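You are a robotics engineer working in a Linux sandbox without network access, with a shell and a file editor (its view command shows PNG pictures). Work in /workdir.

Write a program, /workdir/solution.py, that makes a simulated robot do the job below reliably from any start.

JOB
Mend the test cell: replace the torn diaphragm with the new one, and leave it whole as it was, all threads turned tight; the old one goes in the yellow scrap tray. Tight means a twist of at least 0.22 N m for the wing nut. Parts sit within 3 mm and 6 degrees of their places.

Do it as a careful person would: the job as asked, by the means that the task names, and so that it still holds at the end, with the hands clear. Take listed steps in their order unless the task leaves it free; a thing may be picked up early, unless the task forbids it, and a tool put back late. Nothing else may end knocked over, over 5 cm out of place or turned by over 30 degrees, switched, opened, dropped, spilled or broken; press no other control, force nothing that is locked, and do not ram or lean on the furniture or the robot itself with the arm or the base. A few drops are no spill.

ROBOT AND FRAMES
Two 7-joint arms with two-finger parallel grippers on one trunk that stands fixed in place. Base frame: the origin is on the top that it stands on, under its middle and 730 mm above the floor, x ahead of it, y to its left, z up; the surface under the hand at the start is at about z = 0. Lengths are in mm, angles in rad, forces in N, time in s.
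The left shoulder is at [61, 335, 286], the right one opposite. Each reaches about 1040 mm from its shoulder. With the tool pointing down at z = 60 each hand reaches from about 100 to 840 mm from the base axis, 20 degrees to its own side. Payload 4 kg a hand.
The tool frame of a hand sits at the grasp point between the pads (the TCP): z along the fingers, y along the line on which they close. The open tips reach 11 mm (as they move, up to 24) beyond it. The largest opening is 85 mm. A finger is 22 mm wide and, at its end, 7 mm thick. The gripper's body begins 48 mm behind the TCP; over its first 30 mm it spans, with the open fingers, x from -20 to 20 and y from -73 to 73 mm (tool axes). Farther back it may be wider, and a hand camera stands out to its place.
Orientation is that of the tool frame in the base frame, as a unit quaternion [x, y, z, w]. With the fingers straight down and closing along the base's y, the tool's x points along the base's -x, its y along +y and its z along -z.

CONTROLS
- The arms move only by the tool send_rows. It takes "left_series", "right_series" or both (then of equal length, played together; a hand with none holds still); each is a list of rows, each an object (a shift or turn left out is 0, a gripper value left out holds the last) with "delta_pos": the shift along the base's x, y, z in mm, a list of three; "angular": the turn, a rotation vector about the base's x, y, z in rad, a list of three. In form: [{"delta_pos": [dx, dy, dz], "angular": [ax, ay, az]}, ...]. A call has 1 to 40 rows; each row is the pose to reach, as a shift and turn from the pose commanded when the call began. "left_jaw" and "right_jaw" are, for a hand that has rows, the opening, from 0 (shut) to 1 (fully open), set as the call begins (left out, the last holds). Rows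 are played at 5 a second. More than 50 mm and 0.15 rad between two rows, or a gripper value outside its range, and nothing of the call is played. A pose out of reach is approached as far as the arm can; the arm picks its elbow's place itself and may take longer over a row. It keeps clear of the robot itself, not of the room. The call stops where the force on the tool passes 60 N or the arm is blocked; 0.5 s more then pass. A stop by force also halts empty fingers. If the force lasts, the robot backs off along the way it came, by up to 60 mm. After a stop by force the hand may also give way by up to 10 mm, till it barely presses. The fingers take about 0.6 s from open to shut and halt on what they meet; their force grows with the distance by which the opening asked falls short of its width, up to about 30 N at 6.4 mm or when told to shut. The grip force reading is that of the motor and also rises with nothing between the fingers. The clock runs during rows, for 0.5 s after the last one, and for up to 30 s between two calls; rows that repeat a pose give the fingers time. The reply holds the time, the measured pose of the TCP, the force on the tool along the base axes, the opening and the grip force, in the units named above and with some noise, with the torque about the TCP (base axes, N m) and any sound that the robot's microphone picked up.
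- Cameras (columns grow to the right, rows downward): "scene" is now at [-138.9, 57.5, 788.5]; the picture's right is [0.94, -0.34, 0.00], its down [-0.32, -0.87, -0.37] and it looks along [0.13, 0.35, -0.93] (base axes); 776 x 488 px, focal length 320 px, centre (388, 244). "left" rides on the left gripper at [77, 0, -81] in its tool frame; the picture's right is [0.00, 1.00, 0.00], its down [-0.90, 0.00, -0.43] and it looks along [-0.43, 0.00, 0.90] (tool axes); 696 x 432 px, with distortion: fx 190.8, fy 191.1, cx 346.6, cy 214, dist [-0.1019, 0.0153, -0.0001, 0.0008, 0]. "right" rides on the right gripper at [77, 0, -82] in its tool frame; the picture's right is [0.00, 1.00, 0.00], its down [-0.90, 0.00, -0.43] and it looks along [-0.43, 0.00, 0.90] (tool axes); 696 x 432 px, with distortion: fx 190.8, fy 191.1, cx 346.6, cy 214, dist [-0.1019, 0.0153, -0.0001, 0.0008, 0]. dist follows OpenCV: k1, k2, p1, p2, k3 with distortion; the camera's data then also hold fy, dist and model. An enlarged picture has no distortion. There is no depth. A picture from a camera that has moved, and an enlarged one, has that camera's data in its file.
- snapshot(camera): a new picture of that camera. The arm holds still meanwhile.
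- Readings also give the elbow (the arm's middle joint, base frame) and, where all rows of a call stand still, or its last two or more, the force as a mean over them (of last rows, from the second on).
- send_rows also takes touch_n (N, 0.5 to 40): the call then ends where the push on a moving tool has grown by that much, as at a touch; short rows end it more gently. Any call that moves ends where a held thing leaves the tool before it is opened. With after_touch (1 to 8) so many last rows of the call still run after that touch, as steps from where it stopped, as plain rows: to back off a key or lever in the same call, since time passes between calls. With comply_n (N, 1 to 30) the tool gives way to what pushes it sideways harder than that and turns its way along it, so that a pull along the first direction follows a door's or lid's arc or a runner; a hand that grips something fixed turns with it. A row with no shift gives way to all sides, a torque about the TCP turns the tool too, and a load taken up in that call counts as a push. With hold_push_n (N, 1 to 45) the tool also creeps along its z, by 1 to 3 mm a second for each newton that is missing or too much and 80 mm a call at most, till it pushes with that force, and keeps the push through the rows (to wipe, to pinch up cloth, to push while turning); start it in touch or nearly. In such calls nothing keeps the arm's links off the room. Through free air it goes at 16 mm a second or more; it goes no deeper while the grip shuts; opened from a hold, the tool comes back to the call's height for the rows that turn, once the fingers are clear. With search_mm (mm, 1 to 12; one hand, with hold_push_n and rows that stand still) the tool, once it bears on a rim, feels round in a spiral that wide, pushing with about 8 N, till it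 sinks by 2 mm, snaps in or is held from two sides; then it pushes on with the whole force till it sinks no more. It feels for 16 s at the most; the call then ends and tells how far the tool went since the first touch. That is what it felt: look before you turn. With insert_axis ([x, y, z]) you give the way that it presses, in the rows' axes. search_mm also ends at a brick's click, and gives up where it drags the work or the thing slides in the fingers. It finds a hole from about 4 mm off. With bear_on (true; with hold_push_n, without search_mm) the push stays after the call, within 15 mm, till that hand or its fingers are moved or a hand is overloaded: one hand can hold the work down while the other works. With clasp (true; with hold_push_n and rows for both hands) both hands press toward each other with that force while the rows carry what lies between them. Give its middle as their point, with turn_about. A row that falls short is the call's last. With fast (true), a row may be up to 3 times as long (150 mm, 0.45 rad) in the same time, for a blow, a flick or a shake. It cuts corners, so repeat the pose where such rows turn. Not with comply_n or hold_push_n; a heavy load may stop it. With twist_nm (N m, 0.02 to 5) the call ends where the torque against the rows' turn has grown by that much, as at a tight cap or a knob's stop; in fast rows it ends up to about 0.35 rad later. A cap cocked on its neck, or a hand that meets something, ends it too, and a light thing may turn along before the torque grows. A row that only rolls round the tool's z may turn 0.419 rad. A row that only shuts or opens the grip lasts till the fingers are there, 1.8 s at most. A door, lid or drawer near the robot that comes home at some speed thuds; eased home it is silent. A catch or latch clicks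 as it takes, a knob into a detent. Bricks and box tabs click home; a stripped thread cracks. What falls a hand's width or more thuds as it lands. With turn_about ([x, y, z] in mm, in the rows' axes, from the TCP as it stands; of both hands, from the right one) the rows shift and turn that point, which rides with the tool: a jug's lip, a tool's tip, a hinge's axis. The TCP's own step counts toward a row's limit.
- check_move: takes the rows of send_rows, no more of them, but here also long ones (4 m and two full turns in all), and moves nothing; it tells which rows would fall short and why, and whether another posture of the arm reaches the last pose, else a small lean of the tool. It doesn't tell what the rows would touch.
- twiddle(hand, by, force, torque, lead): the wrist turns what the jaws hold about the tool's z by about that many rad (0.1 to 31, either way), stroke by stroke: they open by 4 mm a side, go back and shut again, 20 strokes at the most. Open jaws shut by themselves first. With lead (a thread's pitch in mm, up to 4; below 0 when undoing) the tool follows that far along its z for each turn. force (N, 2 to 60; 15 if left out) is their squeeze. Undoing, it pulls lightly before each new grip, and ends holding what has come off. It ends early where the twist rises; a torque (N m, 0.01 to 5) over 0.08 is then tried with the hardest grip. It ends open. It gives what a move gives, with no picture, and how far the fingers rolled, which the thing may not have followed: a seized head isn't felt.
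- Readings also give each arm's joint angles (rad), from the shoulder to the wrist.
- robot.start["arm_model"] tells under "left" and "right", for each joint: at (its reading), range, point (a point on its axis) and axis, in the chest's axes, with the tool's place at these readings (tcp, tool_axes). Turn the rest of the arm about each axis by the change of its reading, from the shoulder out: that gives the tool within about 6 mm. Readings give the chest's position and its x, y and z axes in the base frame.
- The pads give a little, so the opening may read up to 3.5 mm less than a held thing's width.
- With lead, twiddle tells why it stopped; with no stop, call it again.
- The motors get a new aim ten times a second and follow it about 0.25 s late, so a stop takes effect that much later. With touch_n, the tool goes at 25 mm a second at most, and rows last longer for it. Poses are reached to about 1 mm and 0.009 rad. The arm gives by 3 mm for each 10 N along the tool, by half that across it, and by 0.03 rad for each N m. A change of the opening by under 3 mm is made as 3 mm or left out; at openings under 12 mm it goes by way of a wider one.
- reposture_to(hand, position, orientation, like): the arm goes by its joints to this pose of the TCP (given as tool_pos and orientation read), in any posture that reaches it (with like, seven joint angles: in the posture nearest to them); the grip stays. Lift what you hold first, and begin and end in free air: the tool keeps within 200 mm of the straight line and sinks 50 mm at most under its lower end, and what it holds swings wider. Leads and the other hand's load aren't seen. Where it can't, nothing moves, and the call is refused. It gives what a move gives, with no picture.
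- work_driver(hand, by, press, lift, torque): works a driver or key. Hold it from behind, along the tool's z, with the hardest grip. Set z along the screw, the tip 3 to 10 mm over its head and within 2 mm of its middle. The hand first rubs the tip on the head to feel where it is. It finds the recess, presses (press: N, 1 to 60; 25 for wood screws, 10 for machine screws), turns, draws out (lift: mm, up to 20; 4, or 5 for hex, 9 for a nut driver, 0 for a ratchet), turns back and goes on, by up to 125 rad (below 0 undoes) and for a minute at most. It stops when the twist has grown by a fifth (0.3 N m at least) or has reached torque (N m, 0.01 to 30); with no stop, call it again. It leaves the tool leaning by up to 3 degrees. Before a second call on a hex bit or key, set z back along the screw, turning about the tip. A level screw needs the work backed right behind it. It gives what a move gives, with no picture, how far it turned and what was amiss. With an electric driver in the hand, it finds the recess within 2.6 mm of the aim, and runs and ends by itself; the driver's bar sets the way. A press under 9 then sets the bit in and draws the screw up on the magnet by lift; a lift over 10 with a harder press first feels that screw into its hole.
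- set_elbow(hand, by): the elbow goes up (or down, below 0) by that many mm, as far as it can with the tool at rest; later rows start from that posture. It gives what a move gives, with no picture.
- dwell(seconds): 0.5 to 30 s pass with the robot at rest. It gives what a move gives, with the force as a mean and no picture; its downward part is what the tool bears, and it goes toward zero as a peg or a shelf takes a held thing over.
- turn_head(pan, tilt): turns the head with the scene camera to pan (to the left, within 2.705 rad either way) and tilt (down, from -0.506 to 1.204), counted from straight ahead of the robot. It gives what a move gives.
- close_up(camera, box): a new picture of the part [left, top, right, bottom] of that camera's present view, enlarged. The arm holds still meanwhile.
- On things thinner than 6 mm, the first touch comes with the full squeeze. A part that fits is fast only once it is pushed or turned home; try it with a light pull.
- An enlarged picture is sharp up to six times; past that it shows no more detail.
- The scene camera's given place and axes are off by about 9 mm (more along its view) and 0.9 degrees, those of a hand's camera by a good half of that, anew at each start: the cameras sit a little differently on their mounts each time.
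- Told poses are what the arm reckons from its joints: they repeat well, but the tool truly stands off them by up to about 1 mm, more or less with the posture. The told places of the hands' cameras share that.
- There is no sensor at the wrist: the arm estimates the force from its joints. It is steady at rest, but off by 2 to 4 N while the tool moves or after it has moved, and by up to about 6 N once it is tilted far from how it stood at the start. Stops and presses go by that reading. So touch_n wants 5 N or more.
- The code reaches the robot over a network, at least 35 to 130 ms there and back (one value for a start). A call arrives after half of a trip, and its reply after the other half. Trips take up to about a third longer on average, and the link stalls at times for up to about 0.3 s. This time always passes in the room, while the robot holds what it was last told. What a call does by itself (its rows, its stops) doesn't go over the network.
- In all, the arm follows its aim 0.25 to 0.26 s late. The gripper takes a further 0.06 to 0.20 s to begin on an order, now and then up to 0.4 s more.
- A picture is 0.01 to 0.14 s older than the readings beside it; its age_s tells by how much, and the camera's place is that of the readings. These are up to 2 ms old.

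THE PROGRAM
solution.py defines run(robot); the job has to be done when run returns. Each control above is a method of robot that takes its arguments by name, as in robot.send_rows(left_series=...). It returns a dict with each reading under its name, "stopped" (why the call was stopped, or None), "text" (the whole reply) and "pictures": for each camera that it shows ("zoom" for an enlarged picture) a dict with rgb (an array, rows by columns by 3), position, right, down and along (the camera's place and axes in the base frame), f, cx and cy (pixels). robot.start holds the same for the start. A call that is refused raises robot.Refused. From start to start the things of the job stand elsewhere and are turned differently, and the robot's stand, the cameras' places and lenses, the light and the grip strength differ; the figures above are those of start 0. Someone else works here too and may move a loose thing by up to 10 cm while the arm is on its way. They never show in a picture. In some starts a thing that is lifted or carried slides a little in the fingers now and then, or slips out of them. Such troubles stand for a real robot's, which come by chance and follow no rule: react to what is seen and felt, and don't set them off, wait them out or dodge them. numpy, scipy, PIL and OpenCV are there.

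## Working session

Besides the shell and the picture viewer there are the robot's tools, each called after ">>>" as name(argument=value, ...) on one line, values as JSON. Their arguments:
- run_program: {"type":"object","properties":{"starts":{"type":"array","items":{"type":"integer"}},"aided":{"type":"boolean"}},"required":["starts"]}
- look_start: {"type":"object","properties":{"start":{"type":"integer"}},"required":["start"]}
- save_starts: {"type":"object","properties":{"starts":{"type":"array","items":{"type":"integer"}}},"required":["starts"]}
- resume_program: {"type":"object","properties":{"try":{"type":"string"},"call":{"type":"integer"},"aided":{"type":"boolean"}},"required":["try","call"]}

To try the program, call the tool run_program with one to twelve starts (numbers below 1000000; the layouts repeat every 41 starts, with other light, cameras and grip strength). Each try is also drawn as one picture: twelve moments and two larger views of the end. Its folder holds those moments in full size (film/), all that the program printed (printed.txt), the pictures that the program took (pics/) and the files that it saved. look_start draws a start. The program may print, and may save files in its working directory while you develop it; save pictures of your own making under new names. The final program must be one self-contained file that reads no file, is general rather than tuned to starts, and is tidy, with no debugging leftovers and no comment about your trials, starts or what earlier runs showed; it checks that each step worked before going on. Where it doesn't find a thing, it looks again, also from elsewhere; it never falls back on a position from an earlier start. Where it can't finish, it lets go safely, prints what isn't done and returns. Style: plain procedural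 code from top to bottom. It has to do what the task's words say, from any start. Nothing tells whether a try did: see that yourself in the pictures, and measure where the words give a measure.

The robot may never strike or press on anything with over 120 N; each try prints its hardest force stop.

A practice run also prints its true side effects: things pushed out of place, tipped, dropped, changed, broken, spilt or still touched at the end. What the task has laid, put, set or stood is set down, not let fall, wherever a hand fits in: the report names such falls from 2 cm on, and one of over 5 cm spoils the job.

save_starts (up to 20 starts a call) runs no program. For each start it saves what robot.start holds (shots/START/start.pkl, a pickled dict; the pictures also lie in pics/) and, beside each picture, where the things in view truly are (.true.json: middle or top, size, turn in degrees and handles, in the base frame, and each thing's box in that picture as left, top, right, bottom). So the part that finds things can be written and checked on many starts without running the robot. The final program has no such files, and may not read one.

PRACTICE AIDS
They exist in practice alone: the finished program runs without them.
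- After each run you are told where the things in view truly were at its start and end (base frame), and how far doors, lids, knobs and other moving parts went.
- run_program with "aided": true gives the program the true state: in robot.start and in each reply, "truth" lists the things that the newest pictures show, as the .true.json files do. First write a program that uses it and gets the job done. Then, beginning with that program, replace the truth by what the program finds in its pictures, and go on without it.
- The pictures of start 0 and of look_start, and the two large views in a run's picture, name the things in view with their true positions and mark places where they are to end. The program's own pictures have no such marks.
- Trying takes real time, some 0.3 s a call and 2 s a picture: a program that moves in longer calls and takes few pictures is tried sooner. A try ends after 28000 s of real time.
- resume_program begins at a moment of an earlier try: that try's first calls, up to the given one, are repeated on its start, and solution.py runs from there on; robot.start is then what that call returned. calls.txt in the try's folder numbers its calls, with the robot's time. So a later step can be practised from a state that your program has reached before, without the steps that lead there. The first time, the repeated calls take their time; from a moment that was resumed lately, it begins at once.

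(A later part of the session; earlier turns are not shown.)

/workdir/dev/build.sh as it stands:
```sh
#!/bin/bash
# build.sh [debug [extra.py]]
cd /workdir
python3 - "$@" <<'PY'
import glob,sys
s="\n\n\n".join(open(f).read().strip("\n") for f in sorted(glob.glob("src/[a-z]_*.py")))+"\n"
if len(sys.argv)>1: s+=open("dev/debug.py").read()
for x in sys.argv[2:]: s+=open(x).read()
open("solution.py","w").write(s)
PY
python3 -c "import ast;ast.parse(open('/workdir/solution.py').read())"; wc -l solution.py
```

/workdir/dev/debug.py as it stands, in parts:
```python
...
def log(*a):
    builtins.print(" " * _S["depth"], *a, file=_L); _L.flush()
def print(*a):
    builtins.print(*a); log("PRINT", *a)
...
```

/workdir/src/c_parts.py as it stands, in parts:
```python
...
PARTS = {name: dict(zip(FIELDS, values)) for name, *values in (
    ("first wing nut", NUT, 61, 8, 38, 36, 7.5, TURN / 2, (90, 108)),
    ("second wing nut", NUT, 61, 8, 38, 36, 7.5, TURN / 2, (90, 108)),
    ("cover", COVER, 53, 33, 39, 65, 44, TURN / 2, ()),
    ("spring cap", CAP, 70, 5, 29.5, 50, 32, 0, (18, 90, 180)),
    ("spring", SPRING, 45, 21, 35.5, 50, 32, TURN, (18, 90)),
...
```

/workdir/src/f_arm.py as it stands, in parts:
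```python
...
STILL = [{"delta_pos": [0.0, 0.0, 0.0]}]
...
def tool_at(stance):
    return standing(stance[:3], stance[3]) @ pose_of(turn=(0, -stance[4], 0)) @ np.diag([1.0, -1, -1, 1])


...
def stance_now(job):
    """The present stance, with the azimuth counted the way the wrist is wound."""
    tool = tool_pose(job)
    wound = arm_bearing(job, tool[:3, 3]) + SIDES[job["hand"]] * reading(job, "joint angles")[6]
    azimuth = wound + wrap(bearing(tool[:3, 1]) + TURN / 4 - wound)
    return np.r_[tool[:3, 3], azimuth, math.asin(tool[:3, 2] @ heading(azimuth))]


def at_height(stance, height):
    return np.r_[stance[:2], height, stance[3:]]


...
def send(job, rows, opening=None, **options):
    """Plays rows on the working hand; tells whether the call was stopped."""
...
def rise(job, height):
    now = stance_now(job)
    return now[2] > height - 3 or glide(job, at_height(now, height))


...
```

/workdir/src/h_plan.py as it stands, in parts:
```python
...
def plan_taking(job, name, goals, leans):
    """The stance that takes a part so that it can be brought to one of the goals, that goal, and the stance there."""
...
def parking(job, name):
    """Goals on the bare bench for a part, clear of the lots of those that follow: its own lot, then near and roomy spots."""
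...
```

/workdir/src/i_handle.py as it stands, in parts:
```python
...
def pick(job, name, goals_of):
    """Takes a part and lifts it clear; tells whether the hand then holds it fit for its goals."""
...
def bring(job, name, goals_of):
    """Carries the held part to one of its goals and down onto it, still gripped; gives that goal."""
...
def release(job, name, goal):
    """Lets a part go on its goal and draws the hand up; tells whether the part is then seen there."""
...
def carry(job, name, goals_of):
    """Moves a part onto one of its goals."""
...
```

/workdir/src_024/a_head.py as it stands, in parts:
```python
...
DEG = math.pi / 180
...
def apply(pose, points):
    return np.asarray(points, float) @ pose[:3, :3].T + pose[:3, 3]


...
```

```bash
cd /workdir; cut -c1-210 runs/025_start36/log.txt | sed 's/  */ /g' | head -120; grep -c leant runs/025_start36/log.txt
```

```text
 > carry ['spring', 'seat'] #475
 > pick ['spring', 'seat'] #475
 #477 send1 t676 [-104.9 201.8 150.2] az75.0 F [0.7, -0.2, -0.8] Tz -0.03 o 0.0 e565 j3 -0.79 j7 -0.99 
 #478 send3 t678 [-119.1 155.2 240. ] az72.2 F [0.3, 0.5, -1.1] Tz -0.03 o 85.1 e613 j3 -0.86 j7 -1.06 
 #479 TRUTH spring [-36.0, 169.0, 19.0] yaw -105.0 tilt 165
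 #479 TRUTH wing nut [-67.0, 245.0, 14.0] yaw -120.0 tilt 0
 #479 TRUTH stud cap [-137.0, -7.0, 12.0] yaw -133.0 tilt 0
 #479 TRUTH blanking plug [-91.0, -54.0, 12.0] yaw -146.0 tilt 0
 #479 TRUTH square bung [-185.0, -55.0, 9.0] yaw -125.0 tilt 0
 < strays ['spring'] #479 True [array([-41., 165.])] checks 0 cpu 0.3
 < locate ['spring'] #480 0.0 q [0.01, 0.01, 0.02, 0.05, 0.05, 0.06] at [-104.13 203.09 0. ] err [-68.13 34.09 -4. ] yaw 75.3 true -105.0 tilt 165/0.0 checks 0 cpu 13.7
 < locate ['spring'] #481 0.43 q [0.31, 0.29, 0.32, 0.41, 0.42, 0.43] at [-32.65 162.09 5.08] err [-0.03 -4.68 0.52] yaw -120.3 true -105.0 tilt 165/15.7 checks 0 cpu 14.2
 < plan_taking ['spring'] #483 (array([-36.59, 164.69, 39.93, 1.05, 0. ]), array([-108.17, 203.15, 38.92, 1.31, 0.02])) checks 2 cpu 0.1
 #484 send4 t708 [-37.1 165.1 117.1] az60.1 F [1.3, -0.1, -0.4] Tz 0.05 o 49.9 e584 j3 -0.74 j7 -1.18 
 < locate ['spring'] #485 0.38 q [0.38, 0.38, 0.38] at [-36.06 161.98 4.5 ] err [-3.31 -4.66 -0.05] yaw -156.3 true -105.0 tilt 165/15.5 checks 0 cpu 1.4
 #486 send2 t710 [-39.7 164.1 68.9] az60.1 F [0.3, -1.0, -0.2] Tz -0.08 o 49.9 e566 j3 -0.68 j7 -1.24 
 #487 send2 t711 [-40.3 165.2 60. ] az59.6 F [0.6, -0.9, 0.4] Tz 0.0 o 49.9 e562 j3 -0.67 j7 -1.25 {'touch_n': 12} 
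 #488 send5 t713 [-39.7 164.9 39.3] az60.0 F [1.5, -0.3, -0.3] Tz 0.11 o 49.9 e552 j3 -0.64 j7 -1.26 {'touch_n': 12} 
 #489 send3 t714 [-39.7 164.4 39.2] az60.1 F [1.2, -0.1, -0.2] Tz 0.12 o 31.4 e552 j3 -0.64 j7 -1.26 
 < note_grip ['spring'] #490 False in hand [-0.32 -0. 34.7 ] n367 checks 0 cpu 0.1
 #491 send2 t716 [-39.4 164.5 118.1] az60.0 F [0.3, 0.8, -0.5] Tz -0.04 o 31.4 e587 j3 -0.73 j7 -1.20 
 > bring ['spring', 'parking'] #491
 #493 send3 t717 [-103.9 201.9 118.2] az75.0 F [1.1, -0.5, 0.0] Tz 0.01 o 31.4 e559 j3 -0.76 j7 -1.03 
 > lower_onto [] #493
 #494 TRUTH spring [-102.0, 208.0, 99.0] yaw -89.0 tilt 163
 < measure_sag [] #494 False spring in hand [-0.32 -0. 34.7 ] err [-5.65 -4.35 -1.03] yaw -141.5 true -89.0 tilt 163/15.4 checks 0 cpu 0.1
 #495 send2 t718 [-104.4 201.4 58. ] az75.0 F [0.6, 0.4, -1.0] Tz -0.04 o 31.4 e531 j3 -0.72 j7 -1.08 
 #496 send2 t720 [-103.1 201. 51.5] az75.0 F [0.4, 0.2, -0.4] Tz -0.05 o 31.4 e528 j3 -0.71 j7 -1.09 {'touch_n': 12} 
 #497 send2 t720 [-103.3 202.1 45.1] az75.0 F [0.5, 0.1, -1.5] Tz 0.07 o 31.4 e525 j3 -0.70 j7 -1.09 {'touch_n': 12} 
 #498 send9 t723 [-103. 202.2 38.1] az75.0 F [0.8, -0.7, 0.1] Tz -0.06 o 31.4 e521 j3 -0.69 j7 -1.09 {'touch_n': 6} stopped in row 9 (right hand): the force on the tool changed by as much as was asked
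 < lower_onto [] #498 True off goal [0.72 0.58 3.41] checks 0 cpu 0.1
 < bring ['spring', 'parking'] #498 [-103.53 202.21 0. ] checks 1 cpu 0.4
 > release ['spring'] #498
 #499 send3 t724 [-103. 202.2 38.1] az75.0 F [0.7, -0.7, 0.1] Tz -0.04 o 49.9 e521 j3 -0.69 j7 -1.09 
 #500 send2 t726 [-103.6 201.9 118.4] az75.0 F [1.1, -0.6, -0.3] Tz 0.02 o 49.9 e559 j3 -0.75 j7 -1.02 
 < locate ['spring'] #501 0.55 q [0.55, 0.48, 0.48] at [-101.72 210.06 0. ] checks 0 cpu 1.5
 < release ['spring'] #501 True checks 0 cpu 1.5
 < pick ['spring', 'seat'] #501 False checks 4 cpu 31.9
 > pick ['spring', 'seat'] #501
 < plan_taking ['spring'] #503 (array([-101.72, 210.06, 35.5 , 1.31, 0. ]), array([189.94, 262.18, 80.5 , 0.78, 0. ])) checks 2 cpu 0.1
 #504 send1 t728 [-101.6 209.9 117.1] az74.5 F [1.8, -0.6, -0.5] Tz 0.04 o 49.9 e550 j3 -0.75 j7 -0.99 
 < locate ['spring'] #505 0.53 q [0.53, 0.46, 0.48] at [-101.73 210.47 0. ] checks 0 cpu 1.4
 #506 send2 t730 [-102.1 211.2 66. ] az75.0 F [-0.2, -0.2, 0.8] Tz -0.06 o 49.9 e525 j3 -0.73 j7 -1.03 
 #507 send3 t732 [-101.5 210.3 54.9] az75.0 F [0.4, -0.5, 1.1] Tz 0.07 o 49.9 e520 j3 -0.72 j7 -1.03 {'touch_n': 12} 
 #508 send4 t733 [-101.4 210.6 35.5] az75.0 F [-0.5, -1.2, 0.4] Tz 0.04 o 49.9 e511 j3 -0.70 j7 -1.04 {'touch_n': 12} 
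 #509 send3 t735 [-101.7 210.3 35.5] az74.9 F [-0.1, -0.1, 0.6] Tz -0.03 o 30.7 e510 j3 -0.70 j7 -1.04 
 #510 TRUTH spring [-102.0, 210.0, 15.0] yaw -90.0 tilt 180
 < note_grip ['spring'] #510 False in hand [ 0.33 0. 35.5 ] n418 checks 0 cpu 0.1
 #511 send2 t736 [-101.4 210.4 118.4] az74.9 F [0.7, -0.3, -0.3] Tz -0.05 o 30.7 e549 j3 -0.75 j7 -0.98 
 < pick ['spring', 'seat'] #511 True checks 2 cpu 1.6
 > bring ['spring', 'seat'] #511
 #513 send11 t739 [189.9 261.6 118.1] az45.2 F [1.2, -0.1, -0.2] Tz 0.1 o 30.7 e529 j3 -0.66 j7 -0.91 
 > lower_onto [] #513
 #514 TRUTH spring [190.0, 261.0, 98.0] yaw -120.0 tilt 180
 < measure_sag [] #514 False spring in hand [ 0.33 0. 35.5 ] err [ 0.11 0.76 -0.4 ] yaw -51.4 true -120.0 tilt 180/0.5 checks 0 cpu 0.1
 #515 send1 t740 [189.8 262.5 120.7] az45.2 F [0.4, 0.1, -1.2] Tz 0.06 o 30.7 e528 j3 -0.67 j7 -0.90 
 #516 send2 t741 [189.5 262.1 114.3] az44.7 F [0.5, -0.2, -0.6] Tz 0.05 o 30.7 e526 j3 -0.66 j7 -0.91 {'touch_n': 12} 
 #517 send2 t742 [189.7 261.9 108.2] az45.2 F [0.7, 0.2, -0.4] Tz 0.11 o 30.7 e526 j3 -0.65 j7 -0.91 {'touch_n': 12} 
 #518 send23 t747 [190. 262.1 80.5] az45.2 F [0.1, 0.8, 0.7] Tz 0.02 o 30.7 e514 j3 -0.63 j7 -0.92 {'touch_n': 6} stopped in row 23 (right hand): the force on the tool changed by as much as was asked; th
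 < lower_onto [] #518 True off goal [0.31 0.09 0. ] checks 0 cpu 0.2
 < bring ['spring', 'seat'] #518 [189.94 262.18 45. ] checks 1 cpu 0.2
 > release ['spring'] #518
 #519 send3 t749 [190. 262.1 80.4] az45.2 F [0.1, 1.0, -0.1] Tz 0.01 o 49.9 e514 j3 -0.63 j7 -0.92 
 #520 send1 t750 [190. 262.1 116.6] az45.2 F [0.2, 0.9, -0.4] Tz -0.01 o 49.9 e530 j3 -0.64 j7 -0.90 
 #521 TRUTH spring [190.0, 262.0, 60.0] yaw -120.0 tilt 180
 < locate ['spring'] #521 0.5 q [0.46, 0.46, 0.5] at [188.96 262.1 45. ] err [-1.04 0.1 -0. ] yaw -15.8 true -120.0 tilt 180/0.0 checks 0 cpu 1.8
 < release ['spring'] #521 True checks 0 cpu 1.9
 < carry ['spring', 'seat'] #521 False checks 7 cpu 35.6
 > carry ['spring cap', 'seat'] #521
 > pick ['spring cap', 'seat'] #521
 < plan_taking ['spring cap'] #523 (array([280.59, 163.99, 29.5 , 2.36, 0. ]), array([189.94, 262.18, 99.5 , 0.78, -0. ])) checks 2 cpu 0.1
 #524 send13 t756 [280.2 164.5 118. ] az134.8 F [0.4, -0.9, 0.1] Tz -0.01 o 49.9 e527 j3 -1.02 j7 0.61 
 < locate ['spring cap'] #525 0.71 q [0.71, 0.19, 0.2] at [281.22 163.85 -0. ] err [-0.78 -0.15 -0. ] yaw 135.4 true -44.0 tilt 0/0.0 checks 0 cpu 0.3
 #526 send2 t758 [281.3 163.3 59.4] az135.2 F [0.7, -0.1, 0.9] Tz 0.05 o 49.9 e503 j3 -0.96 j7 0.56 
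 #527 send2 t759 [281.3 163.5 49.3] az134.7 F [0.8, -0.4, 0.6] Tz 0.07 o 49.9 e498 j3 -0.94 j7 0.55 {'touch_n': 12} 
 #528 send4 t760 [281.4 164.5 30.1] az134.8 F [0.8, 0.9, 0.5] Tz 0.03 o 49.9 e488 j3 -0.92 j7 0.54 {'touch_n': 12} 
 #529 send3 t762 [281.3 164.5 30. ] az134.8 F [0.9, 0.9, 0.8] Tz 0.05 o 32.0 e488 j3 -0.92 j7 0.54 
 < note_grip ['spring cap'] #530 False in hand [-0.27 0. 30. ] n128 checks 0 cpu 0.1
 #531 send2 t763 [280.5 164.2 118.1] az134.8 F [0.4, -0.4, -0.2] Tz 0.09 o 32.0 e529 j3 -1.01 j7 0.61 
 < pick ['spring cap', 'seat'] #531 True checks 2 cpu 0.5
 > bring ['spring cap', 'seat'] #531
 #533 send1 t764 [281.5 164.1 134.9] az134.7 F [0.5, -0.1, -0.4] Tz -0.05 o 32.0 e536 j3 -1.02 j7 0.62 
 #534 send13 t767 [189.4 263.1 134.4] az45.3 F [1.0, 0.3, 0.0] Tz -0.02 o 32.0 e535 j3 -0.65 j7 -0.89 
 > lower_onto [] #534
 < measure_sag [] #535 False spring cap in hand [-0.27 0. 30. ] err [-0.81 -0.26 -0.6 ] yaw 45.8 true -134.0 tilt 0/0.3 checks 0 cpu 0.1
 #536 send1 t768 [190.8 261.7 125.4] az44.9 F [1.4, 0.6, -0.6] Tz 0.16 o 32.0 e534 j3 -0.65 j7 -0.89 
 #537 send2 t769 [190.6 262.3 117.1] az44.9 F [1.7, 0.4, -0.3] Tz 0.04 o 32.0 e529 j3 -0.64 j7 -0.90 {'touch_n': 12} 
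 #538 send2 t770 [190. 263.1 111.1] az44.9 F [1.0, 0.4, -0.7] Tz 0.05 o 32.0 e525 j3 -0.64 j7 -0.89 {'touch_n': 12} 
 #539 send12 t773 [189.2 263.3 99.8] az44.9 F [0.2, 0.5, 0.4] Tz -0.08 o 32.0 e521 j3 -0.63 j7 -0.90 {'touch_n': 6} stopped in row 12 (right hand): the force on the tool changed by as much as was asked; t
 < lower_onto [] #539 True off goal [-1.14 0.65 -0.2 ] checks 0 cpu 0.1
 < bring ['spring cap', 'seat'] #539 [189.94 262.18 70. ] checks 1 cpu 0.2
 > release ['spring cap'] #539
 #540 send3 t774 [189.2 263.2 99.7] az44.9 F [0.2, 0.7, -0.6] Tz -0.09 o 50.6 e521 j3 -0.63 j7 -0.90 
 #541 send1 t775 [189.7 263.3 134.8] az44.9 F [0.9, 0.7, -0.7] Tz 0.0 o 50.6 e535 j3 -0.64 j7 -0.88 
 #542 TRUTH spring cap [190.0, 263.0, 78.0] yaw -134.0 tilt 0
 < locate ['spring cap'] #542 0.68 q [0.68, 0.31, 0.27] at [188.4 263.06 70. ] err [-1.6 0.06 0. ] yaw 45.5 true -134.0 tilt 0/0.0 checks 0 cpu 0.4
 < release ['spring cap'] #542 True checks 0 cpu 0.4
 < carry ['spring cap', 'seat'] #542 False checks 3 cpu 1.1
 > clear_away [] #542
 #543 send3 t777 [189.4 262.9 135.1] az44.9 F [1.3, 0.1, 0.5] Tz 0.0 o 70.4 e536 j3 -0.64 j7 -0.88 
 #544 send2 t779 [189.7 263. 219.1] az44.9 F [0.2, 0.8, -0.1] Tz 0.04 o 70.7 e559 j3 -0.64 j7 -0.82 
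 < clear_away [] #544 False checks 0 cpu 0.0
0
```

```bash
cd /workdir; for f in $(grep -l "slipped\|left the tool" runs/0*/log.txt); do echo "== $f"; grep -m3 -B1 -A0 "left the tool" $f | grep "left the tool" | sed 's/  */ /g' | cut -c1-120; grep "slipped" $f | head -3; grep -A25 "left the tool" $f | grep TRUTH | grep -v "plug\|bung\|stud cap\|hose" | head -3 | sed 's/  */ /g'; done
```

```text
== runs/014_start11/log.txt
STOP stopped in row 1 (right hand): the held thing left the tool; the commanded pose is now the measured one
== runs/016_start3/log.txt
 #132 send4 t222 [218.5 304.5 142.3] az15.6 F [1.0, 0.8, 1.2] Tz 0.13 o 0.0 e523 j3 -0.11 j7 -1.10 stopped in row 1 (rig
    PRINT The first wing nut has slipped out of the fingers.
== runs/016_start4/log.txt
    PRINT The second wing nut has slipped out of the fingers.
== runs/019_start15/log.txt
 #446 send8 t603 [184.4 163.6 103.9] az146.1 F [0.3, -2.8, 1.2] Tz 0.24 o 0.0 e483 j3 -1.26 j7 0.45 {'twist_nm': 0.5} st
== runs/019_start35/log.txt
 #1372 send8 t766 [143.9 214. 106.5] az77.4 F [-1.5, 1.6, 0.6] Tz -0.01 o 0.0 e511 j3 -1.05 j7 -0.69 {'twist_nm': 0.5} s
== runs/019_start36/log.txt
    PRINT The cover has slipped out of the fingers.
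== runs/019_start4/log.txt
 #450 send4 t607 [ 99.3 121.3 110.3] az154.9 F [-0.9, 2.2, -0.3] Tz -0.16 o 0.0 e563 j3 -1.11 j7 0.43 stopped in row 4 (
== runs/024_start18/log.txt
 #450 send9 t686 [184.3 284.4 117.5] az-14.7 F [0.4, -2.1, 0.7] Tz -0.02 o 0.0 e535 j3 -0.27 j7 -1.76 stopped in row 1 (
   PRINT The spring has slipped out of the fingers.
 #454 TRUTH spring [97.0, 211.0, 15.0] yaw 120.0 tilt 0
== runs/024_start3/log.txt
 #129 send2 t224 [-34.4 211.7 53.3] az90.0 F [2.0, 2.3, 1.1] Tz 0.05 o 0.0 e536 j3 -0.64 j7 -0.63 {'touch_n': 12} stoppe
    PRINT The first wing nut has slipped out of the fingers.
 #139 TRUTH wing nut [-30.0, 215.0, 14.0] yaw 91.0 tilt 0
== runs/024_start36/log.txt
 #475 send2 t675 [-104.7 201.8 118.3] az75.0 F [1.3, 0.1, 0.3] Tz -0.11 o 20.8 e552 j3 -0.78 j7 -1.02 stopped in row 2 (
   PRINT The spring has slipped out of the fingers.
 #485 TRUTH spring [-36.0, 169.0, 19.0] yaw -105.0 tilt 165
```

```bash
cd /workdir; cat > dev/harness.py <<'E'

def topple(job, name, take=30, put=42, height=0):
    G = globals(); thing = job["things"][name]; pf, ps = plan_fetching, placing_stance
    log("######## TOPPLE", name, take, put, height)
    def pf2(job, name, goals_of):
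        thing.update(PARTS[name]); plan = plan_taking(job, name, parking(job, name), [take * DEG, -take * DEG, 0.])
        return plan and (plan[0], False)
    G["plan_fetching"] = pf2
    try: ok = pick(job, name, parking)
    finally: G["plan_fetching"] = pf
    side = 1 if stance_now(job)[4] < 0.05 else -1
    def ps2(held, points, place, azimuth):
        stance = np.r_[0, 0, 0, azimuth, side * put * DEG]
        stance[:3] = place - (tool_at(stance) @ held)[:3, 3]
        return at_height(stance, stance[2] + place[2] - apply(tool_at(stance), points)[:, 2].min() + height)
    G["placing_stance"] = ps2
    try: goal = bring(job, name, parking)
    finally: G["placing_stance"] = ps
    if goal: release(job, name, goal); thing["fallen"] = True
    log("######## RECOVER", name)
def trial(job, name, **k):
    try:
        topple(job, name, **k); carry(job, name, parking); print("RECOVERED", name)
    except Trouble as t:
        print("TROUBLE", name, t); job["held"] = None; send(job, STILL * 3, 85); rise(job, 150)
E
python3 dev/res.py 024_start36 464 475 "job['things']['spring']['fallen']=True; carry(job,'spring',parking); trial(job,'spring'); trial(job,'first wing nut'); trial(job,'spring cap'); trial(job,'piston'); trial(job,'clamp ring'); trial(job,'new diaphragm')"
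```

```text
1839 solution.py
```

>>> resume_program(try="024_start36", call=475, aided=true)

```text
start 36: the program ran to its end; ended at 1696 s after 606 calls; force stops 0; side effects: none; picture: runs/026_start36/film.png
truly, at the start (base frame, mm): new diaphragm middle [277.0, 227.0, 10.0], turned -81.0 degrees; clamp ring middle [191.0, 262.0, 46.0], turned -135.0 degrees; cell cover middle [191.0, 262.0, 72.0], turned -135.0 degrees; wing nut middle [239.0, 310.0, 75.0], turned -135.0 degrees; wing nut middle [143.0, 214.0, 75.0], turned -135.0 degrees; yellow scrap tray top [357.0, 385.0, 4.0], turned -135.0 degrees; leaflet middle [401.0, 93.0, 133.0], turned -143.0 degrees; air hose middle [424.0, 692.0, 3.0]; air hose middle [494.0, 622.0, 3.0]; scrap tray middle [357.0, 385.0, 14.0], turned -135.0 degrees; hose plug middle [506.0, 744.0, 8.0], turned -19.0 degrees; hose plug middle [546.0, 704.0, 8.0], turned 103.0 degrees; hose plug middle [475.0, 775.0, 8.0], turned 122.0 degrees; hose plug middle [577.0, 673.0, 8.0], turned -32.0 degrees
truly, at the end (base frame, mm): new diaphragm middle [374.0, 262.0, 10.0], turned -144.0 degrees; clamp ring middle [298.0, 235.0, 7.0], turned -153.0 degrees; piston middle [-60.0, 153.0, 14.0], turned 180.0 degrees; spring middle [134.0, 129.0, 15.0], turned 55.0 degrees; spring cap middle [283.0, 163.0, 8.0], turned 56.0 degrees; cell cover middle [42.0, 158.0, 19.0], turned -45.0 degrees; wing nut middle [173.0, 146.0, 14.0], turned 135.0 degrees; wing nut middle [-49.0, 234.0, 15.0], turned 135.0 degrees; torn diaphragm middle [358.0, 386.0, 14.0], turned -135.0 degrees; yellow scrap tray top [357.0, 386.0, 4.0], turned -135.0 degrees; leaflet middle [400.0, 103.0, 133.0], turned -144.0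 degrees; scrap tray middle [357.0, 386.0, 14.0], turned -135.0 degrees; air hose middle [494.0, 622.0, 3.0]
TROUBLE spring the spring was not found within reach
TROUBLE first wing nut the first wing nut could not be set in place
RECOVERED spring cap
The piston has slipped out of the fingers.
RECOVERED piston
RECOVERED clamp ring
RECOVERED new diaphragm
```

```bash
cd /workdir; grep -n "####\|PRINT\|TRUTH\|locate\|plan_taking\|Traceback" runs/026_start36/log.txt | grep -v "plug\|bung\|stud cap" | sed 's/  */ /g; s/array//g; s/checks//' | cut -c1-200 | head -150
```

```text
5: #479 TRUTH spring [-36.0, 169.0, 19.0] yaw -105.0 tilt 165
6: #479 TRUTH wing nut [-67.0, 245.0, 14.0] yaw -120.0 tilt 0
11: < locate ['spring'] #480 0.0 q [0.03, 0.02, 0.01, 0.06, 0.09, 0.04] at [-104.13 203.09 0. ] err [-68.13 34.09 -4. ] yaw 75.3 true -105.0 tilt 165/0.0  0 cpu 13.3
12: < locate ['spring'] #481 0.43 q [0.33, 0.31, 0.32, 0.43, 0.41, 0.41] at [-31.54 161.24 3.99] err [ 0.77 -4.35 -0.88] yaw -134.1 true -105.0 tilt 165/19.6  0 cpu 14.1
13: < plan_taking ['spring'] #483 (([-35.85, 165.21, 38.48, 1.05, 0. ]), ([-109.42, 202.35, 39.41, 1.31, 0.08]))  2 cpu 0.1
15: < locate ['spring'] #485 0.32 q [0.32, 0.31, 0.32] at [-36.74 160.95 4.7 ] err [-4.36 -4.95 -0.08] yaw -26.5 true -105.0 tilt 165/18.5  0 cpu 1.5
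16: < plan_taking ['spring'] #487 (([-40.96, 164.56, 39.29, 1.05, 0. ]), ([-109.1 , 202.57, 39.33, 1.31, 0.06]))  2 cpu 0.1
18: < locate ['spring'] #489 0.35 q [0.35, 0.34, 0.32] at [-36.96 161.37 3.98] err [-4.54 -4.49 -0.8 ] yaw -158.0 true -105.0 tilt 165/18.5  0 cpu 1.3
28: #498 TRUTH spring [-102.0, 208.0, 100.0] yaw -91.0 tilt 160
39: < locate ['spring'] #505 0.5 q [0.5, 0.48, 0.5] at [-101.65 210.99 0. ]  0 cpu 1.4
43: < plan_taking ['spring'] #507 (([-101.65, 210.99, 35.5 , 1.31, 0. ]), ([-103.53, 202.21, 35.5 , 1.31, 0. ]))  2 cpu 0.1
45: < locate ['spring'] #509 0.61 q [0.44, 0.44, 0.61] at [-101.7 210.29 -0. ]  0 cpu 1.4
50: #514 TRUTH spring [-100.0, 210.0, 15.0] yaw -90.0 tilt 180
57: #518 TRUTH spring [-103.0, 203.0, 97.0] yaw -90.0 tilt 180
68: < locate ['spring'] #525 0.46 q [0.46, 0.46, 0.46] at [-104.62 203.97 0. ]  0 cpu 1.4
71: ######## TOPPLE spring 30 42 0
75: < plan_taking ['spring'] #529 (([-109.12, 196.18, 37.59, 1.05, 0.52]), ([-108.04, 194.42, 37.59, 1.05, 0.52]))  4 cpu 0.1
78: < locate ['spring'] #532 0.57 q [0.56, 0.57, 0.57] at [-103.89 203.74 0. ]  0 cpu 1.6
83: #537 TRUTH spring [-103.0, 204.0, 15.0] yaw -91.0 tilt 180
93: #544 TRUTH spring [135.0, 123.0, 125.0] yaw 31.0 tilt 108
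105: #551 TRUTH spring [134.0, 129.0, 15.0] yaw 55.0 tilt 90
106: < locate ['spring'] #551 0.26 q [0.25, 0.23, 0.26] at [142.26 123.25 -0. ] err [ 8.26 -5.75 -0. ] yaw 90.6 true 55.0 tilt 90/0.0  0 cpu 2.4
108: ######## RECOVER spring
117: < locate ['spring'] #557 0.26 q [0.12, 0.12, 0.12, 0.26, 0.23, 0.21] at [123.84 137.69 15.43] err [3.15 1.78 0.41] yaw 62.6 true 55.0 tilt 90/90.1  0 cpu 19.7
118: < locate ['spring'] #558 0.31 q [0.12, 0.13, 0.14, 0.31, 0.24, 0.26] at [120.37 137.58 14.96] err [-0.91 0.65 0.15] yaw 58.1 true 55.0 tilt 90/89.3  0 cpu 19.7
119: < plan_taking ['spring'] #558 False  0 cpu 0.1
124: < plan_taking ['spring'] #560 False  0 cpu 0.0
125: < plan_taking ['spring'] #560 False  0 cpu 0.0
130: < plan_taking ['spring'] #562 False  0 cpu 0.1
133: < locate ['spring'] #566 0.28 q [0.14, 0.12, 0.13, 0.26, 0.24, 0.28] at [124.86 138.78 16.39] err [3.54 1.76 1.38] yaw 57.7 true 55.0 tilt 90/90.1  0 cpu 17.8
134: < locate ['spring'] #567 0.3 q [0.13, 0.14, 0.13, 0.27, 0.27, 0.3] at [124.75 140.5 16.15] err [1.81 1.38 1.48] yaw 47.5 true 55.0 tilt 90/88.7  0 cpu 18.2
135: < plan_taking ['spring'] #567 False  0 cpu 0.1
140: < plan_taking ['spring'] #569 False  0 cpu 0.1
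141: < plan_taking ['spring'] #569 False  0 cpu 0.1
146: < plan_taking ['spring'] #571 False  0 cpu 0.1
149: < locate ['spring'] #575 0.29 q [0.12, 0.12, 0.12, 0.28, 0.28, 0.29] at [119.97 142.01 15.37] err [-1.55 4.69 0.51] yaw 56.3 true 55.0 tilt 90/89.5  0 cpu 16.7
150: < locate ['spring'] #576 0.29 q [0.13, 0.13, 0.13, 0.27, 0.27, 0.29] at [124.45 137.62 15.14] err [3.33 0.94 0.26] yaw 59.2 true 55.0 tilt 90/89.6  0 cpu 15.1
151: < plan_taking ['spring'] #576 False  0 cpu 0.0
156: < plan_taking ['spring'] #578 False  0 cpu 0.1
157: < plan_taking ['spring'] #578 False  0 cpu 0.0
162: < plan_taking ['spring'] #580 False  0 cpu 0.1
165: < locate ['spring'] #584 0.39 q [0.16, 0.15, 0.15, 0.24, 0.39, 0.24] at [121.25 138.21 15.64] err [-0.4 0.69 0.91] yaw 55.5 true 55.0 tilt 90/89.0  0 cpu 17.2
166: < locate ['spring'] #585 0.4 q [0.16, 0.15, 0.16, 0.25, 0.4, 0.24] at [121.2 138.02 16.03] err [-0.49 0.45 1.35] yaw 55.3 true 55.0 tilt 90/88.8  0 cpu 15.2
167: < plan_taking ['spring'] #585 False  0 cpu 0.0
172: < plan_taking ['spring'] #587 False  0 cpu 0.0
173: < plan_taking ['spring'] #587 False  0 cpu 0.0
178: < plan_taking ['spring'] #589 False  0 cpu 0.0
181: < locate ['spring'] #593 0.31 q [0.13, 0.12, 0.13, 0.3, 0.31, 0.29] at [120.99 134.27 15.59] err [-0.26 -2.64 0.69] yaw 58.2 true 55.0 tilt 90/89.6  0 cpu 16.0
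182: < locate ['spring'] #594 0.3 q [0.12, 0.12, 0.11, 0.29, 0.29, 0.3] at [116.53 138.47 14.96] err [-4.92 1.25 0.04] yaw 56.8 true 55.0 tilt 90/89.7  0 cpu 16.0
183: < plan_taking ['spring'] #594 False  0 cpu 0.0
188: < plan_taking ['spring'] #596 False  0 cpu 0.1
189: < plan_taking ['spring'] #596 False  0 cpu 0.1
194: < plan_taking ['spring'] #598 False  0 cpu 0.0
195: PRINT TROUBLE spring the spring was not found within reach
197: ######## TOPPLE first wing nut 30 42 0
199: < plan_taking ['first wing nut'] #601 (([-73.35, 237.14, 40.09, 1. , 0.52]), ([-70.49, 235.93, 40.09, 1.31, 0.52]))  2 cpu 0.1
202: < locate ['first wing nut'] #604 0.49 q [0.48, 0.49, 0.42] at [-67.88 245.62 0. ] err [-0.88 0.62 0. ] yaw 58.4 true -120.0 tilt 0/0.0  0 cpu 0.6
215: #615 TRUTH wing nut [-48.0, 233.0, 126.0] yaw 135.0 tilt 70
226: #622 TRUTH wing nut [-50.0, 234.0, 15.0] yaw 135.0 tilt 60
227: < locate ['first wing nut'] #622 0.3 q [0.3, 0.27, 0.27] at [-55.76 241.15 0. ] err [-5.76 7.15 -1. ] yaw -46.5 true 135.0 tilt 60/0.0  0 cpu 0.7
229: ######## RECOVER first wing nut
239: < locate ['first wing nut'] #629 0.0 q [0.25, 0.25, 0.19, 0.24, 0.27, 0.3] at [-55.76 241.15 0. ] err [-5.76 7.15 -1. ] yaw -46.5 true 135.0 tilt 60/0.0  0 cpu 5.0
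240: < locate ['first wing nut'] #630 0.3 q [0.3, 0.28, 0.24, 0.31, 0.15, 0.28] at [-48.62 232.8 0. ] err [ 1.38 -1.2 -1. ] yaw 131.1 true 135.0 tilt 60/0.0  0 cpu 4.8
241: < locate ['first wing nut'] #631 0.38 q [0.19, 0.21, 0.15, 0.26, 0.38, 0.32] at [ 40.4 134.21 9.12] err [ 80.55 -109.73 -5.34] yaw -44.7 true 135.0 tilt 60/87.8  0 cpu 4.2
242: < plan_taking ['first wing nut'] #631 False  0 cpu 0.0
247: < plan_taking ['first wing nut'] #633 False  0 cpu 0.0
248: < plan_taking ['first wing nut'] #635 (([-48.62, 232.8 , 38. , 2.29, 0. ]), ([-68.16, 244.62, 38. , 1.31, 0. ]))  2 cpu 0.1
251: < locate ['first wing nut'] #638 0.32 q [0.32, 0.29, 0.28] at [-56.63 239.95 0. ] err [-6.63 5.95 -1. ] yaw 135.8 true 135.0 tilt 60/0.0  0 cpu 0.6
252: < plan_taking ['first wing nut'] #640 (([-56.63, 239.95, 38. , 2.37, 0. ]), ([-68.16, 244.62, 38. , 1.31, -0. ]))  2 cpu 0.1
254: < locate ['first wing nut'] #642 0.0 q [0.23, 0.23, 0.18] at [-56.63 239.95 0. ] err [-6.63 5.95 -1. ] yaw 135.8 true 135.0 tilt 60/0.0  0 cpu 0.6
258: < locate ['first wing nut'] #647 0.0 q [0.23, 0.23, 0.19, 0.29, 0.23, 0.13] at [-55.76 241.15 0. ] err [-5.76 7.15 -1. ] yaw -46.5 true 135.0 tilt 60/0.0  0 cpu 5.0
259: < locate ['first wing nut'] #648 0.0 q [0.25, 0.23, 0.24, 0.28, 0.22, 0.24] at [-46. 231.14 0. ] err [ 4. -2.86 -1. ] yaw 135.0 true 135.0 tilt 60/0.0  0 cpu 5.9
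260: < locate ['first wing nut'] #649 0.0 q [0.16, 0.12, 0.22, 0.05, 0.11, 0.24] at [ 10.65 132.96 0. ] err [ 60.65 -101.04 -1. ] yaw 139.4 true 135.0 tilt 60/0.0  0 cpu 5.8
263: < locate ['first wing nut'] #653 0.0 q [0.24, 0.17, 0.14, 0.16, 0.21, 0.16] at [-55.76 241.15 0. ] err [-5.76 7.15 -1. ] yaw -46.5 true 135.0 tilt 60/0.0  0 cpu 6.1
264: < locate ['first wing nut'] #654 0.0 q [0.22, 0.17, 0.17, 0.17, 0.14, 0.13] at [-49.24 241.19 0. ] err [ 0.76 7.19 -1. ] yaw 135.0 true 135.0 tilt 60/0.0  0 cpu 5.7
265: < locate ['first wing nut'] #655 0.27 q [0.12, 0.07, 0.1, 0.26, 0.27, 0.27] at [ 27.99 111.49 12.09] err [-135.85 -24.94 -6.46] yaw 136.4 true 135.0 tilt 0/108.9  0 cpu 5.8
266: < plan_taking ['first wing nut'] #655 False  0 cpu 0.0
271: < plan_taking ['first wing nut'] #657 False  0 cpu 0.0
274: < locate ['first wing nut'] #661 0.0 q [0.15, 0.11, 0.09, 0.13, 0.17, 0.16] at [-55.76 241.15 0. ] err [-5.76 7.15 -1. ] yaw -46.5 true 135.0 tilt 60/0.0  0 cpu 5.9
275: < locate ['first wing nut'] #662 0.26 q [0.14, 0.26, 0.14, 0.16, 0.16, 0.17] at [-51.18 229.85 -0. ] err [-1.18 -4.15 -1. ] yaw 139.4 true 135.0 tilt 60/0.0  0 cpu 6.0
277: < plan_taking ['first wing nut'] #665 (([-51.18, 229.85, 38. , 2.43, 0. ]), ([-68.16, 244.62, 38. , 1.05, -0. ]))  3 cpu 0.1
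280: < locate ['first wing nut'] #668 0.29 q [0.29, 0.24, 0.22] at [-55.87 239.43 0. ] err [-5.87 5.43 -1. ] yaw 132.4 true 135.0 tilt 60/0.0  0 cpu 0.7
282: < plan_taking ['first wing nut'] #671 (([-55.87, 239.43, 38. , 2.31, 0. ]), ([-68.16, 244.62, 38. , 1.05, -0. ]))  3 cpu 0.1
284: < locate ['first wing nut'] #673 0.34 q [0.34, 0.3, 0.32] at [-56.76 240.06 0. ] err [-6.76 6.06 -1. ] yaw 135.3 true 135.0 tilt 60/0.0  0 cpu 0.8
294: < plan_taking ['first wing nut'] #682 (([-56.76, 240.06, 38. , 2.36, 0. ]), ([-68.16, 244.62, 38. , 1.05, -0. ]))  3 cpu 0.1
296: < locate ['first wing nut'] #684 0.0 q [0.2, 0.2, 0.21] at [-56.76 240.06 0. ] err [-6.76 7.06 -1. ] yaw 135.3 true 137.0 tilt 60/0.0  0 cpu 0.8
300: < locate ['first wing nut'] #689 0.0 q [0.23, 0.19, 0.18, 0.24, 0.19, 0.22] at [-56.76 240.06 0. ] err [-6.76 7.06 -1. ] yaw 135.3 true 137.0 tilt 60/0.0  0 cpu 6.2
301: < locate ['first wing nut'] #690 0.25 q [0.25, 0.23, 0.13, 0.25, 0.25, 0.2] at [-48.77 231.89 -0. ] err [ 1.23 -1.11 -1. ] yaw 142.0 true 137.0 tilt 60/0.0  0 cpu 6.4
303: < plan_taking ['first wing nut'] #693 (([-48.77, 231.89, 38. , 2.48, 0. ]), ([-68.16, 244.62, 38. , 1.05, -0. ]))  3 cpu 0.1
305: < locate ['first wing nut'] #695 0.0 q [0.25, 0.24, 0.23] at [-48.77 231.89 -0. ] err [ 1.23 -1.11 -1. ] yaw 142.0 true 137.0 tilt 60/0.0  0 cpu 0.8
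309: < locate ['first wing nut'] #700 0.0 q [0.17, 0.15, 0.15, 0.23, 0.14, 0.18] at [-56.76 240.06 0. ] err [-6.76 7.06 -1. ] yaw 135.3 true 137.0 tilt 60/0.0  0 cpu 6.3
310: < locate ['first wing nut'] #701 0.0 q [0.12, 0.21, 0.21, 0.2, 0.12, 0.21] at [-52.98 233.1 0. ] err [-2.98 0.1 -1. ] yaw 135.0 true 137.0 tilt 60/0.0  0 cpu 5.8
313: < locate ['first wing nut'] #705 0.0 q [0.17, 0.16, 0.12, 0.21, 0.19, 0.12] at [-56.76 240.06 0. ] err [-6.76 7.06 -1. ] yaw 135.3 true 137.0 tilt 60/0.0  0 cpu 5.9
314: < locate ['first wing nut'] #706 0.0 q [0.16, 0.13, 0.24, 0.21, 0.17, 0.21] at [-52.75 239.9 0. ] err [-2.75 6.9 -1. ] yaw 135.0 true 137.0 tilt 60/0.0  0 cpu 5.7
317: < locate ['first wing nut'] #710 0.34 q [0.34, 0.31, 0.33, 0.34, 0.36, 0.34] at [-51.74 235.96 0. ] err [-1.74 2.96 -1. ] yaw 133.5 true 137.0 tilt 60/0.0  0 cpu 5.5
318: < locate ['first wing nut'] #711 0.35 q [0.35, 0.33, 0.34, 0.34, 0.35, 0.33] at [-54.67 238.19 0. ] err [-4.67 5.19 -1. ] yaw 135.6 true 137.0 tilt 60/0.0  0 cpu 6.1
320: < plan_taking ['first wing nut'] #714 (([-54.67, 238.19, 38. , 2.37, 0. ]), ([-68.16, 244.62, 38. , 1.05, 0. ]))  3 cpu 0.1
322: < locate ['first wing nut'] #716 0.29 q [0.21, 0.19, 0.29] at [-58.46 240.46 0. ] err [-8.46 7.46 -1. ] yaw 138.2 true 137.0 tilt 60/0.0  0 cpu 0.7
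323: < plan_taking ['first wing nut'] #718 (([-58.46, 240.46, 38. , 2.41, 0. ]), ([-68.16, 244.62, 38. , 1.31, 0. ]))  2 cpu 0.1
325: < locate ['first wing nut'] #720 0.26 q [0.21, 0.26, 0.23] at [-57.87 240.97 0. ] err [-7.87 7.97 -1. ] yaw 132.4 true 137.0 tilt 60/0.0  0 cpu 0.7
335: < plan_taking ['first wing nut'] #729 (([-57.87, 240.97, 38. , 2.31, 0. ]), ([-68.16, 244.62, 38. , 1.05, 0. ]))  3 cpu 0.1
337: < locate ['first wing nut'] #731 0.31 q [0.29, 0.31, 0.28] at [-57.97 240.9 0. ] err [-7.97 6.9 -1. ] yaw 136.5 true 136.0 tilt 60/0.0  0 cpu 0.7
347: < plan_taking ['first wing nut'] #740 (([-57.97, 240.9 , 38. , 2.38, 0. ]), ([-68.16, 244.62, 38. , 1.05, 0. ]))  3 cpu 0.1
349: < locate ['first wing nut'] #742 0.0 q [0.22, 0.22, 0.24] at [-57.97 240.9 0. ] err [-7.97 6.9 -1. ] yaw 136.5 true 136.0 tilt 60/0.0  0 cpu 0.8
353: < locate ['first wing nut'] #747 0.27 q [0.27, 0.25, 0.19, 0.28, 0.26, 0.24] at [-48.84 231.75 0. ] err [ 1.16 -2.25 -1. ] yaw 142.7 true 136.0 tilt 60/0.0  0 cpu 6.3
354: < locate ['first wing nut'] #748 0.27 q [0.27, 0.2, 0.14, 0.28, 0.26, 0.15] at [-48.84 231.94 -0. ] err [ 1.16 -2.06 -1. ] yaw 142.4 true 136.0 tilt 60/0.0  0 cpu 5.6
356: < plan_taking ['first wing nut'] #751 (([-48.84, 231.75, 38. , 2.49, 0. ]), ([-68.16, 244.62, 38. , 1.05, 0. ]))  3 cpu 0.1
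358: < locate ['first wing nut'] #753 0.0 q [0.24, 0.22, 0.22] at [-48.84 231.75 0. ] err [ 1.16 -2.25 -1. ] yaw 142.7 true 136.0 tilt 60/0.0  0 cpu 0.7
359: < plan_taking ['first wing nut'] #755 (([-48.84, 231.94, 38. , 2.48, 0. ]), ([-68.16, 244.62, 38. , 1.31, 0. ]))  2 cpu 0.1
361: < locate ['first wing nut'] #757 0.25 q [0.25, 0.25, 0.23] at [-54.94 238.23 0. ] err [-4.94 4.23 -1. ] yaw 133.3 true 136.0 tilt 60/0.0  0 cpu 0.7
362: < plan_taking ['first wing nut'] #759 (([-54.94, 238.23, 38. , 2.33, 0. ]), ([-68.16, 244.62, 38. , 1.31, -0. ]))  2 cpu 0.1
364: < locate ['first wing nut'] #761 0.32 q [0.32, 0.3, 0.21] at [-56.59 239.99 -0. ] err [-6.59 5.99 -1. ] yaw 136.7 true 136.0 tilt 60/0.0  0 cpu 0.7
374: < plan_taking ['first wing nut'] #770 (([-56.59, 239.99, 38. , 2.39, 0. ]), ([-68.16, 244.62, 38. , 1.05, -0. ]))  3 cpu 0.1
376: < locate ['first wing nut'] #772 0.0 q [0.24, 0.2, 0.24] at [-56.59 239.99 -0. ] err [-7.59 5.99 -1. ] yaw 136.7 true 135.0 tilt 60/0.0  0 cpu 0.6
380: < locate ['first wing nut'] #777 0.27 q [0.27, 0.22, 0.22, 0.25, 0.24, 0.24] at [-48.53 231.9 0. ] err [ 0.47 -2.1 -1. ] yaw 143.7 true 135.0 tilt 60/0.0  0 cpu 5.4
381: < locate ['first wing nut'] #778 0.26 q [0.18, 0.26, 0.26, 0.22, 0.25, 0.24] at [-53.95 238.09 0. ] err [-4.95 4.09 -1. ] yaw 135.0 true 135.0 tilt 60/0.0  0 cpu 5.3
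383: < plan_taking ['first wing nut'] #781 (([-48.53, 231.9 , 38. , 2.51, 0. ]), ([-68.16, 244.62, 38. , 1.05, -0. ]))  3 cpu 0.1
385: < locate ['first wing nut'] #783 0.27 q [0.27, 0.2, 0.22] at [-54.94 239.49 0. ] err [-5.94 5.49 -1. ] yaw 135.7 true 135.0 tilt 60/0.0  0 cpu 0.7
386: < plan_taking ['first wing nut'] #785 (([-54.94, 239.49, 38. , 2.37, 0. ]), ([-68.16, 244.62, 38. , 1.31, -0. ]))  2 cpu 0.1
388: < locate ['first wing nut'] #787 0.27 q [0.21, 0.21, 0.27] at [-55.8 239.62 0. ] err [-6.8 5.62 -1. ] yaw 137.8 true 135.0 tilt 60/0.0  0 cpu 0.6
398: < plan_taking ['first wing nut'] #796 (([-55.8 , 239.62, 38. , 2.41, 0. ]), ([-68.16, 244.62, 38. , 1.05, -0. ]))  3 cpu 0.1
400: < locate ['first wing nut'] #798 0.27 q [0.24, 0.26, 0.27] at [-50.36 235.66 0. ] err [-1.36 1.66 -1. ] yaw 132.2 true 134.0 tilt 60/0.0  0 cpu 0.8
401: < plan_taking ['first wing nut'] #800 (([-50.36, 235.66, 38. , 2.31, 0. ]), ([-68.16, 244.62, 38. , 1.31, -0. ]))  2 cpu 0.1
403: < locate ['first wing nut'] #802 0.26 q [0.24, 0.26, 0.19] at [-53.35 238.52 0. ] err [-4.35 4.52 -1. ] yaw 135.9 true 134.0 tilt 60/0.0  0 cpu 0.7
405: < plan_taking ['first wing nut'] #805 (([-53.35, 238.52, 38. , 2.37, 0. ]), ([-68.16, 244.62, 38. , 1.05, -0. ]))  3 cpu 0.1
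407: < locate ['first wing nut'] #807 0.0 q [0.24, 0.2, 0.23] at [-53.35 238.52 0. ] err [-4.35 4.52 -1. ] yaw 135.9 true 134.0 tilt 60/0.0  0 cpu 0.7
411: < locate ['first wing nut'] #812 0.35 q [0.26, 0.2, 0.22, 0.35, 0.26, 0.2] at [-49.61 231.69 -0.06] err [-0.6 -1.15 -1.1 ] yaw 141.7 true 134.0 tilt 60/4.7  0 cpu 5.6
412: < locate ['first wing nut'] #813 0.26 q [0.26, 0.21, 0.17, 0.27, 0.22, 0.21] at [-47.48 232.49 0. ] err [ 1.52 -1.51 -1. ] yaw 141.2 true 134.0 tilt 60/0.0  0 cpu 6.3
413: < plan_taking ['first wing nut'] #815 (([-49.6 , 233.34, 37.88, 2.47, 0. ]), ([-67.14, 243.41, 37.93, 1.31, 0.05]))  2 cpu 0.1
415: < locate ['first wing nut'] #817 0.26 q [0.19, 0.19, 0.26] at [-46.97 231.8 -0.21] err [ 1.68 -1.69 -1.22] yaw 139.2 true 134.0 tilt 60/2.6  0 cpu 0.3
423: PRINT TROUBLE first wing nut the first wing nut could not be set in place
426: ######## TOPPLE spring cap 30 42 0
428: < plan_taking ['spring cap'] #827 (([272.8 , 168.5 , 31.59, -0.52, 0.52]), ([266.74, 215.46, 31.59, 1.05, 0.52]))  2 cpu 0.1
432: #831 TRUTH leaflet [400.0, 103.0, 133.0] yaw -144.0 tilt 0
433: < locate ['spring cap'] #831 0.78 q [0.78, 0.24, 0.2] at [281.3 163.86 -0. ] err [-0.7 -0.14 -0. ] yaw 135.4 true -44.0 tilt 0/0.0  0 cpu 0.3
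450: #846 TRUTH spring cap [-133.0, 171.0, 117.0] yaw -40.0 tilt 72
461: #853 TRUTH spring cap [-160.0, 171.0, 8.0] yaw -15.0 tilt 0
462: < locate ['spring cap'] #853 0.0 q [0.19, 0.18, 0.17] at [-142.93 170.15 0. ] err [17.07 -0.85 0. ] yaw 140.3 true -15.0 tilt 0/0.0  0 cpu 0.3
464: ######## RECOVER spring cap
477: < locate ['spring cap'] #863 0.71 q [0.71, 0.21, 0.19, 0.71, 0.5, 0.38] at [-160.42 170.67 -0. ] err [-0.42 -0.33 -0. ] yaw 140.3 true -15.0 tilt 0/0.0  0 cpu 5.3
478: < locate ['spring cap'] #864 0.69 q [0.69, 0.2, 0.19, 0.7, 0.5, 0.39] at [-160.34 170.67 -0. ] err [-0.34 -0.33 -0. ] yaw 90.0 true -15.0 tilt 0/0.0  0 cpu 4.9
479: < plan_taking ['spring cap'] #866 (([-160.42, 170.67, 29.5 , 1.31, 0. ]), ([281.82, 163.14, 29.5 , 2.36, -0. ]))  2 cpu 0.1
481: < locate ['spring cap'] #868 0.73 q [0.73, 0.21, 0.2] at [-160.65 170.86 -0. ] err [-0.65 -0.14 -0. ] yaw 140.3 true -15.0 tilt 0/0.0  0 cpu 0.2
503: < locate ['spring cap'] #885 0.68 q [0.68, 0.21, 0.18] at [281.85 163.63 0. ] err [-1.15 0.63 0. ] yaw -160.0 true 56.0 tilt 0/0.0  0 cpu 0.3
506: PRINT RECOVERED spring cap
507: ######## TOPPLE piston 30 42 0
512: < plan_taking ['piston'] #890 (([182.71, 256.19, 80.59, 0.78, 0.52]), ([-69.83, 150.37, 41.59, 0.26, 0.52]))  5 cpu 0.1
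515: < locate ['piston'] #893 0.63 q [0.63, 0.3, 0.28] at [189.57 262.86 39. ] err [-1.43 0.86 -0.5 ] yaw 44.9 true -136.0 tilt 0/0.0  0 cpu 0.5
527: #903 TRUTH piston [-48.0, 153.0, 125.0] yaw 176.0 tilt 72
538: #910 TRUTH piston [-28.0, 153.0, 15.0] yaw 23.0 tilt 111
```

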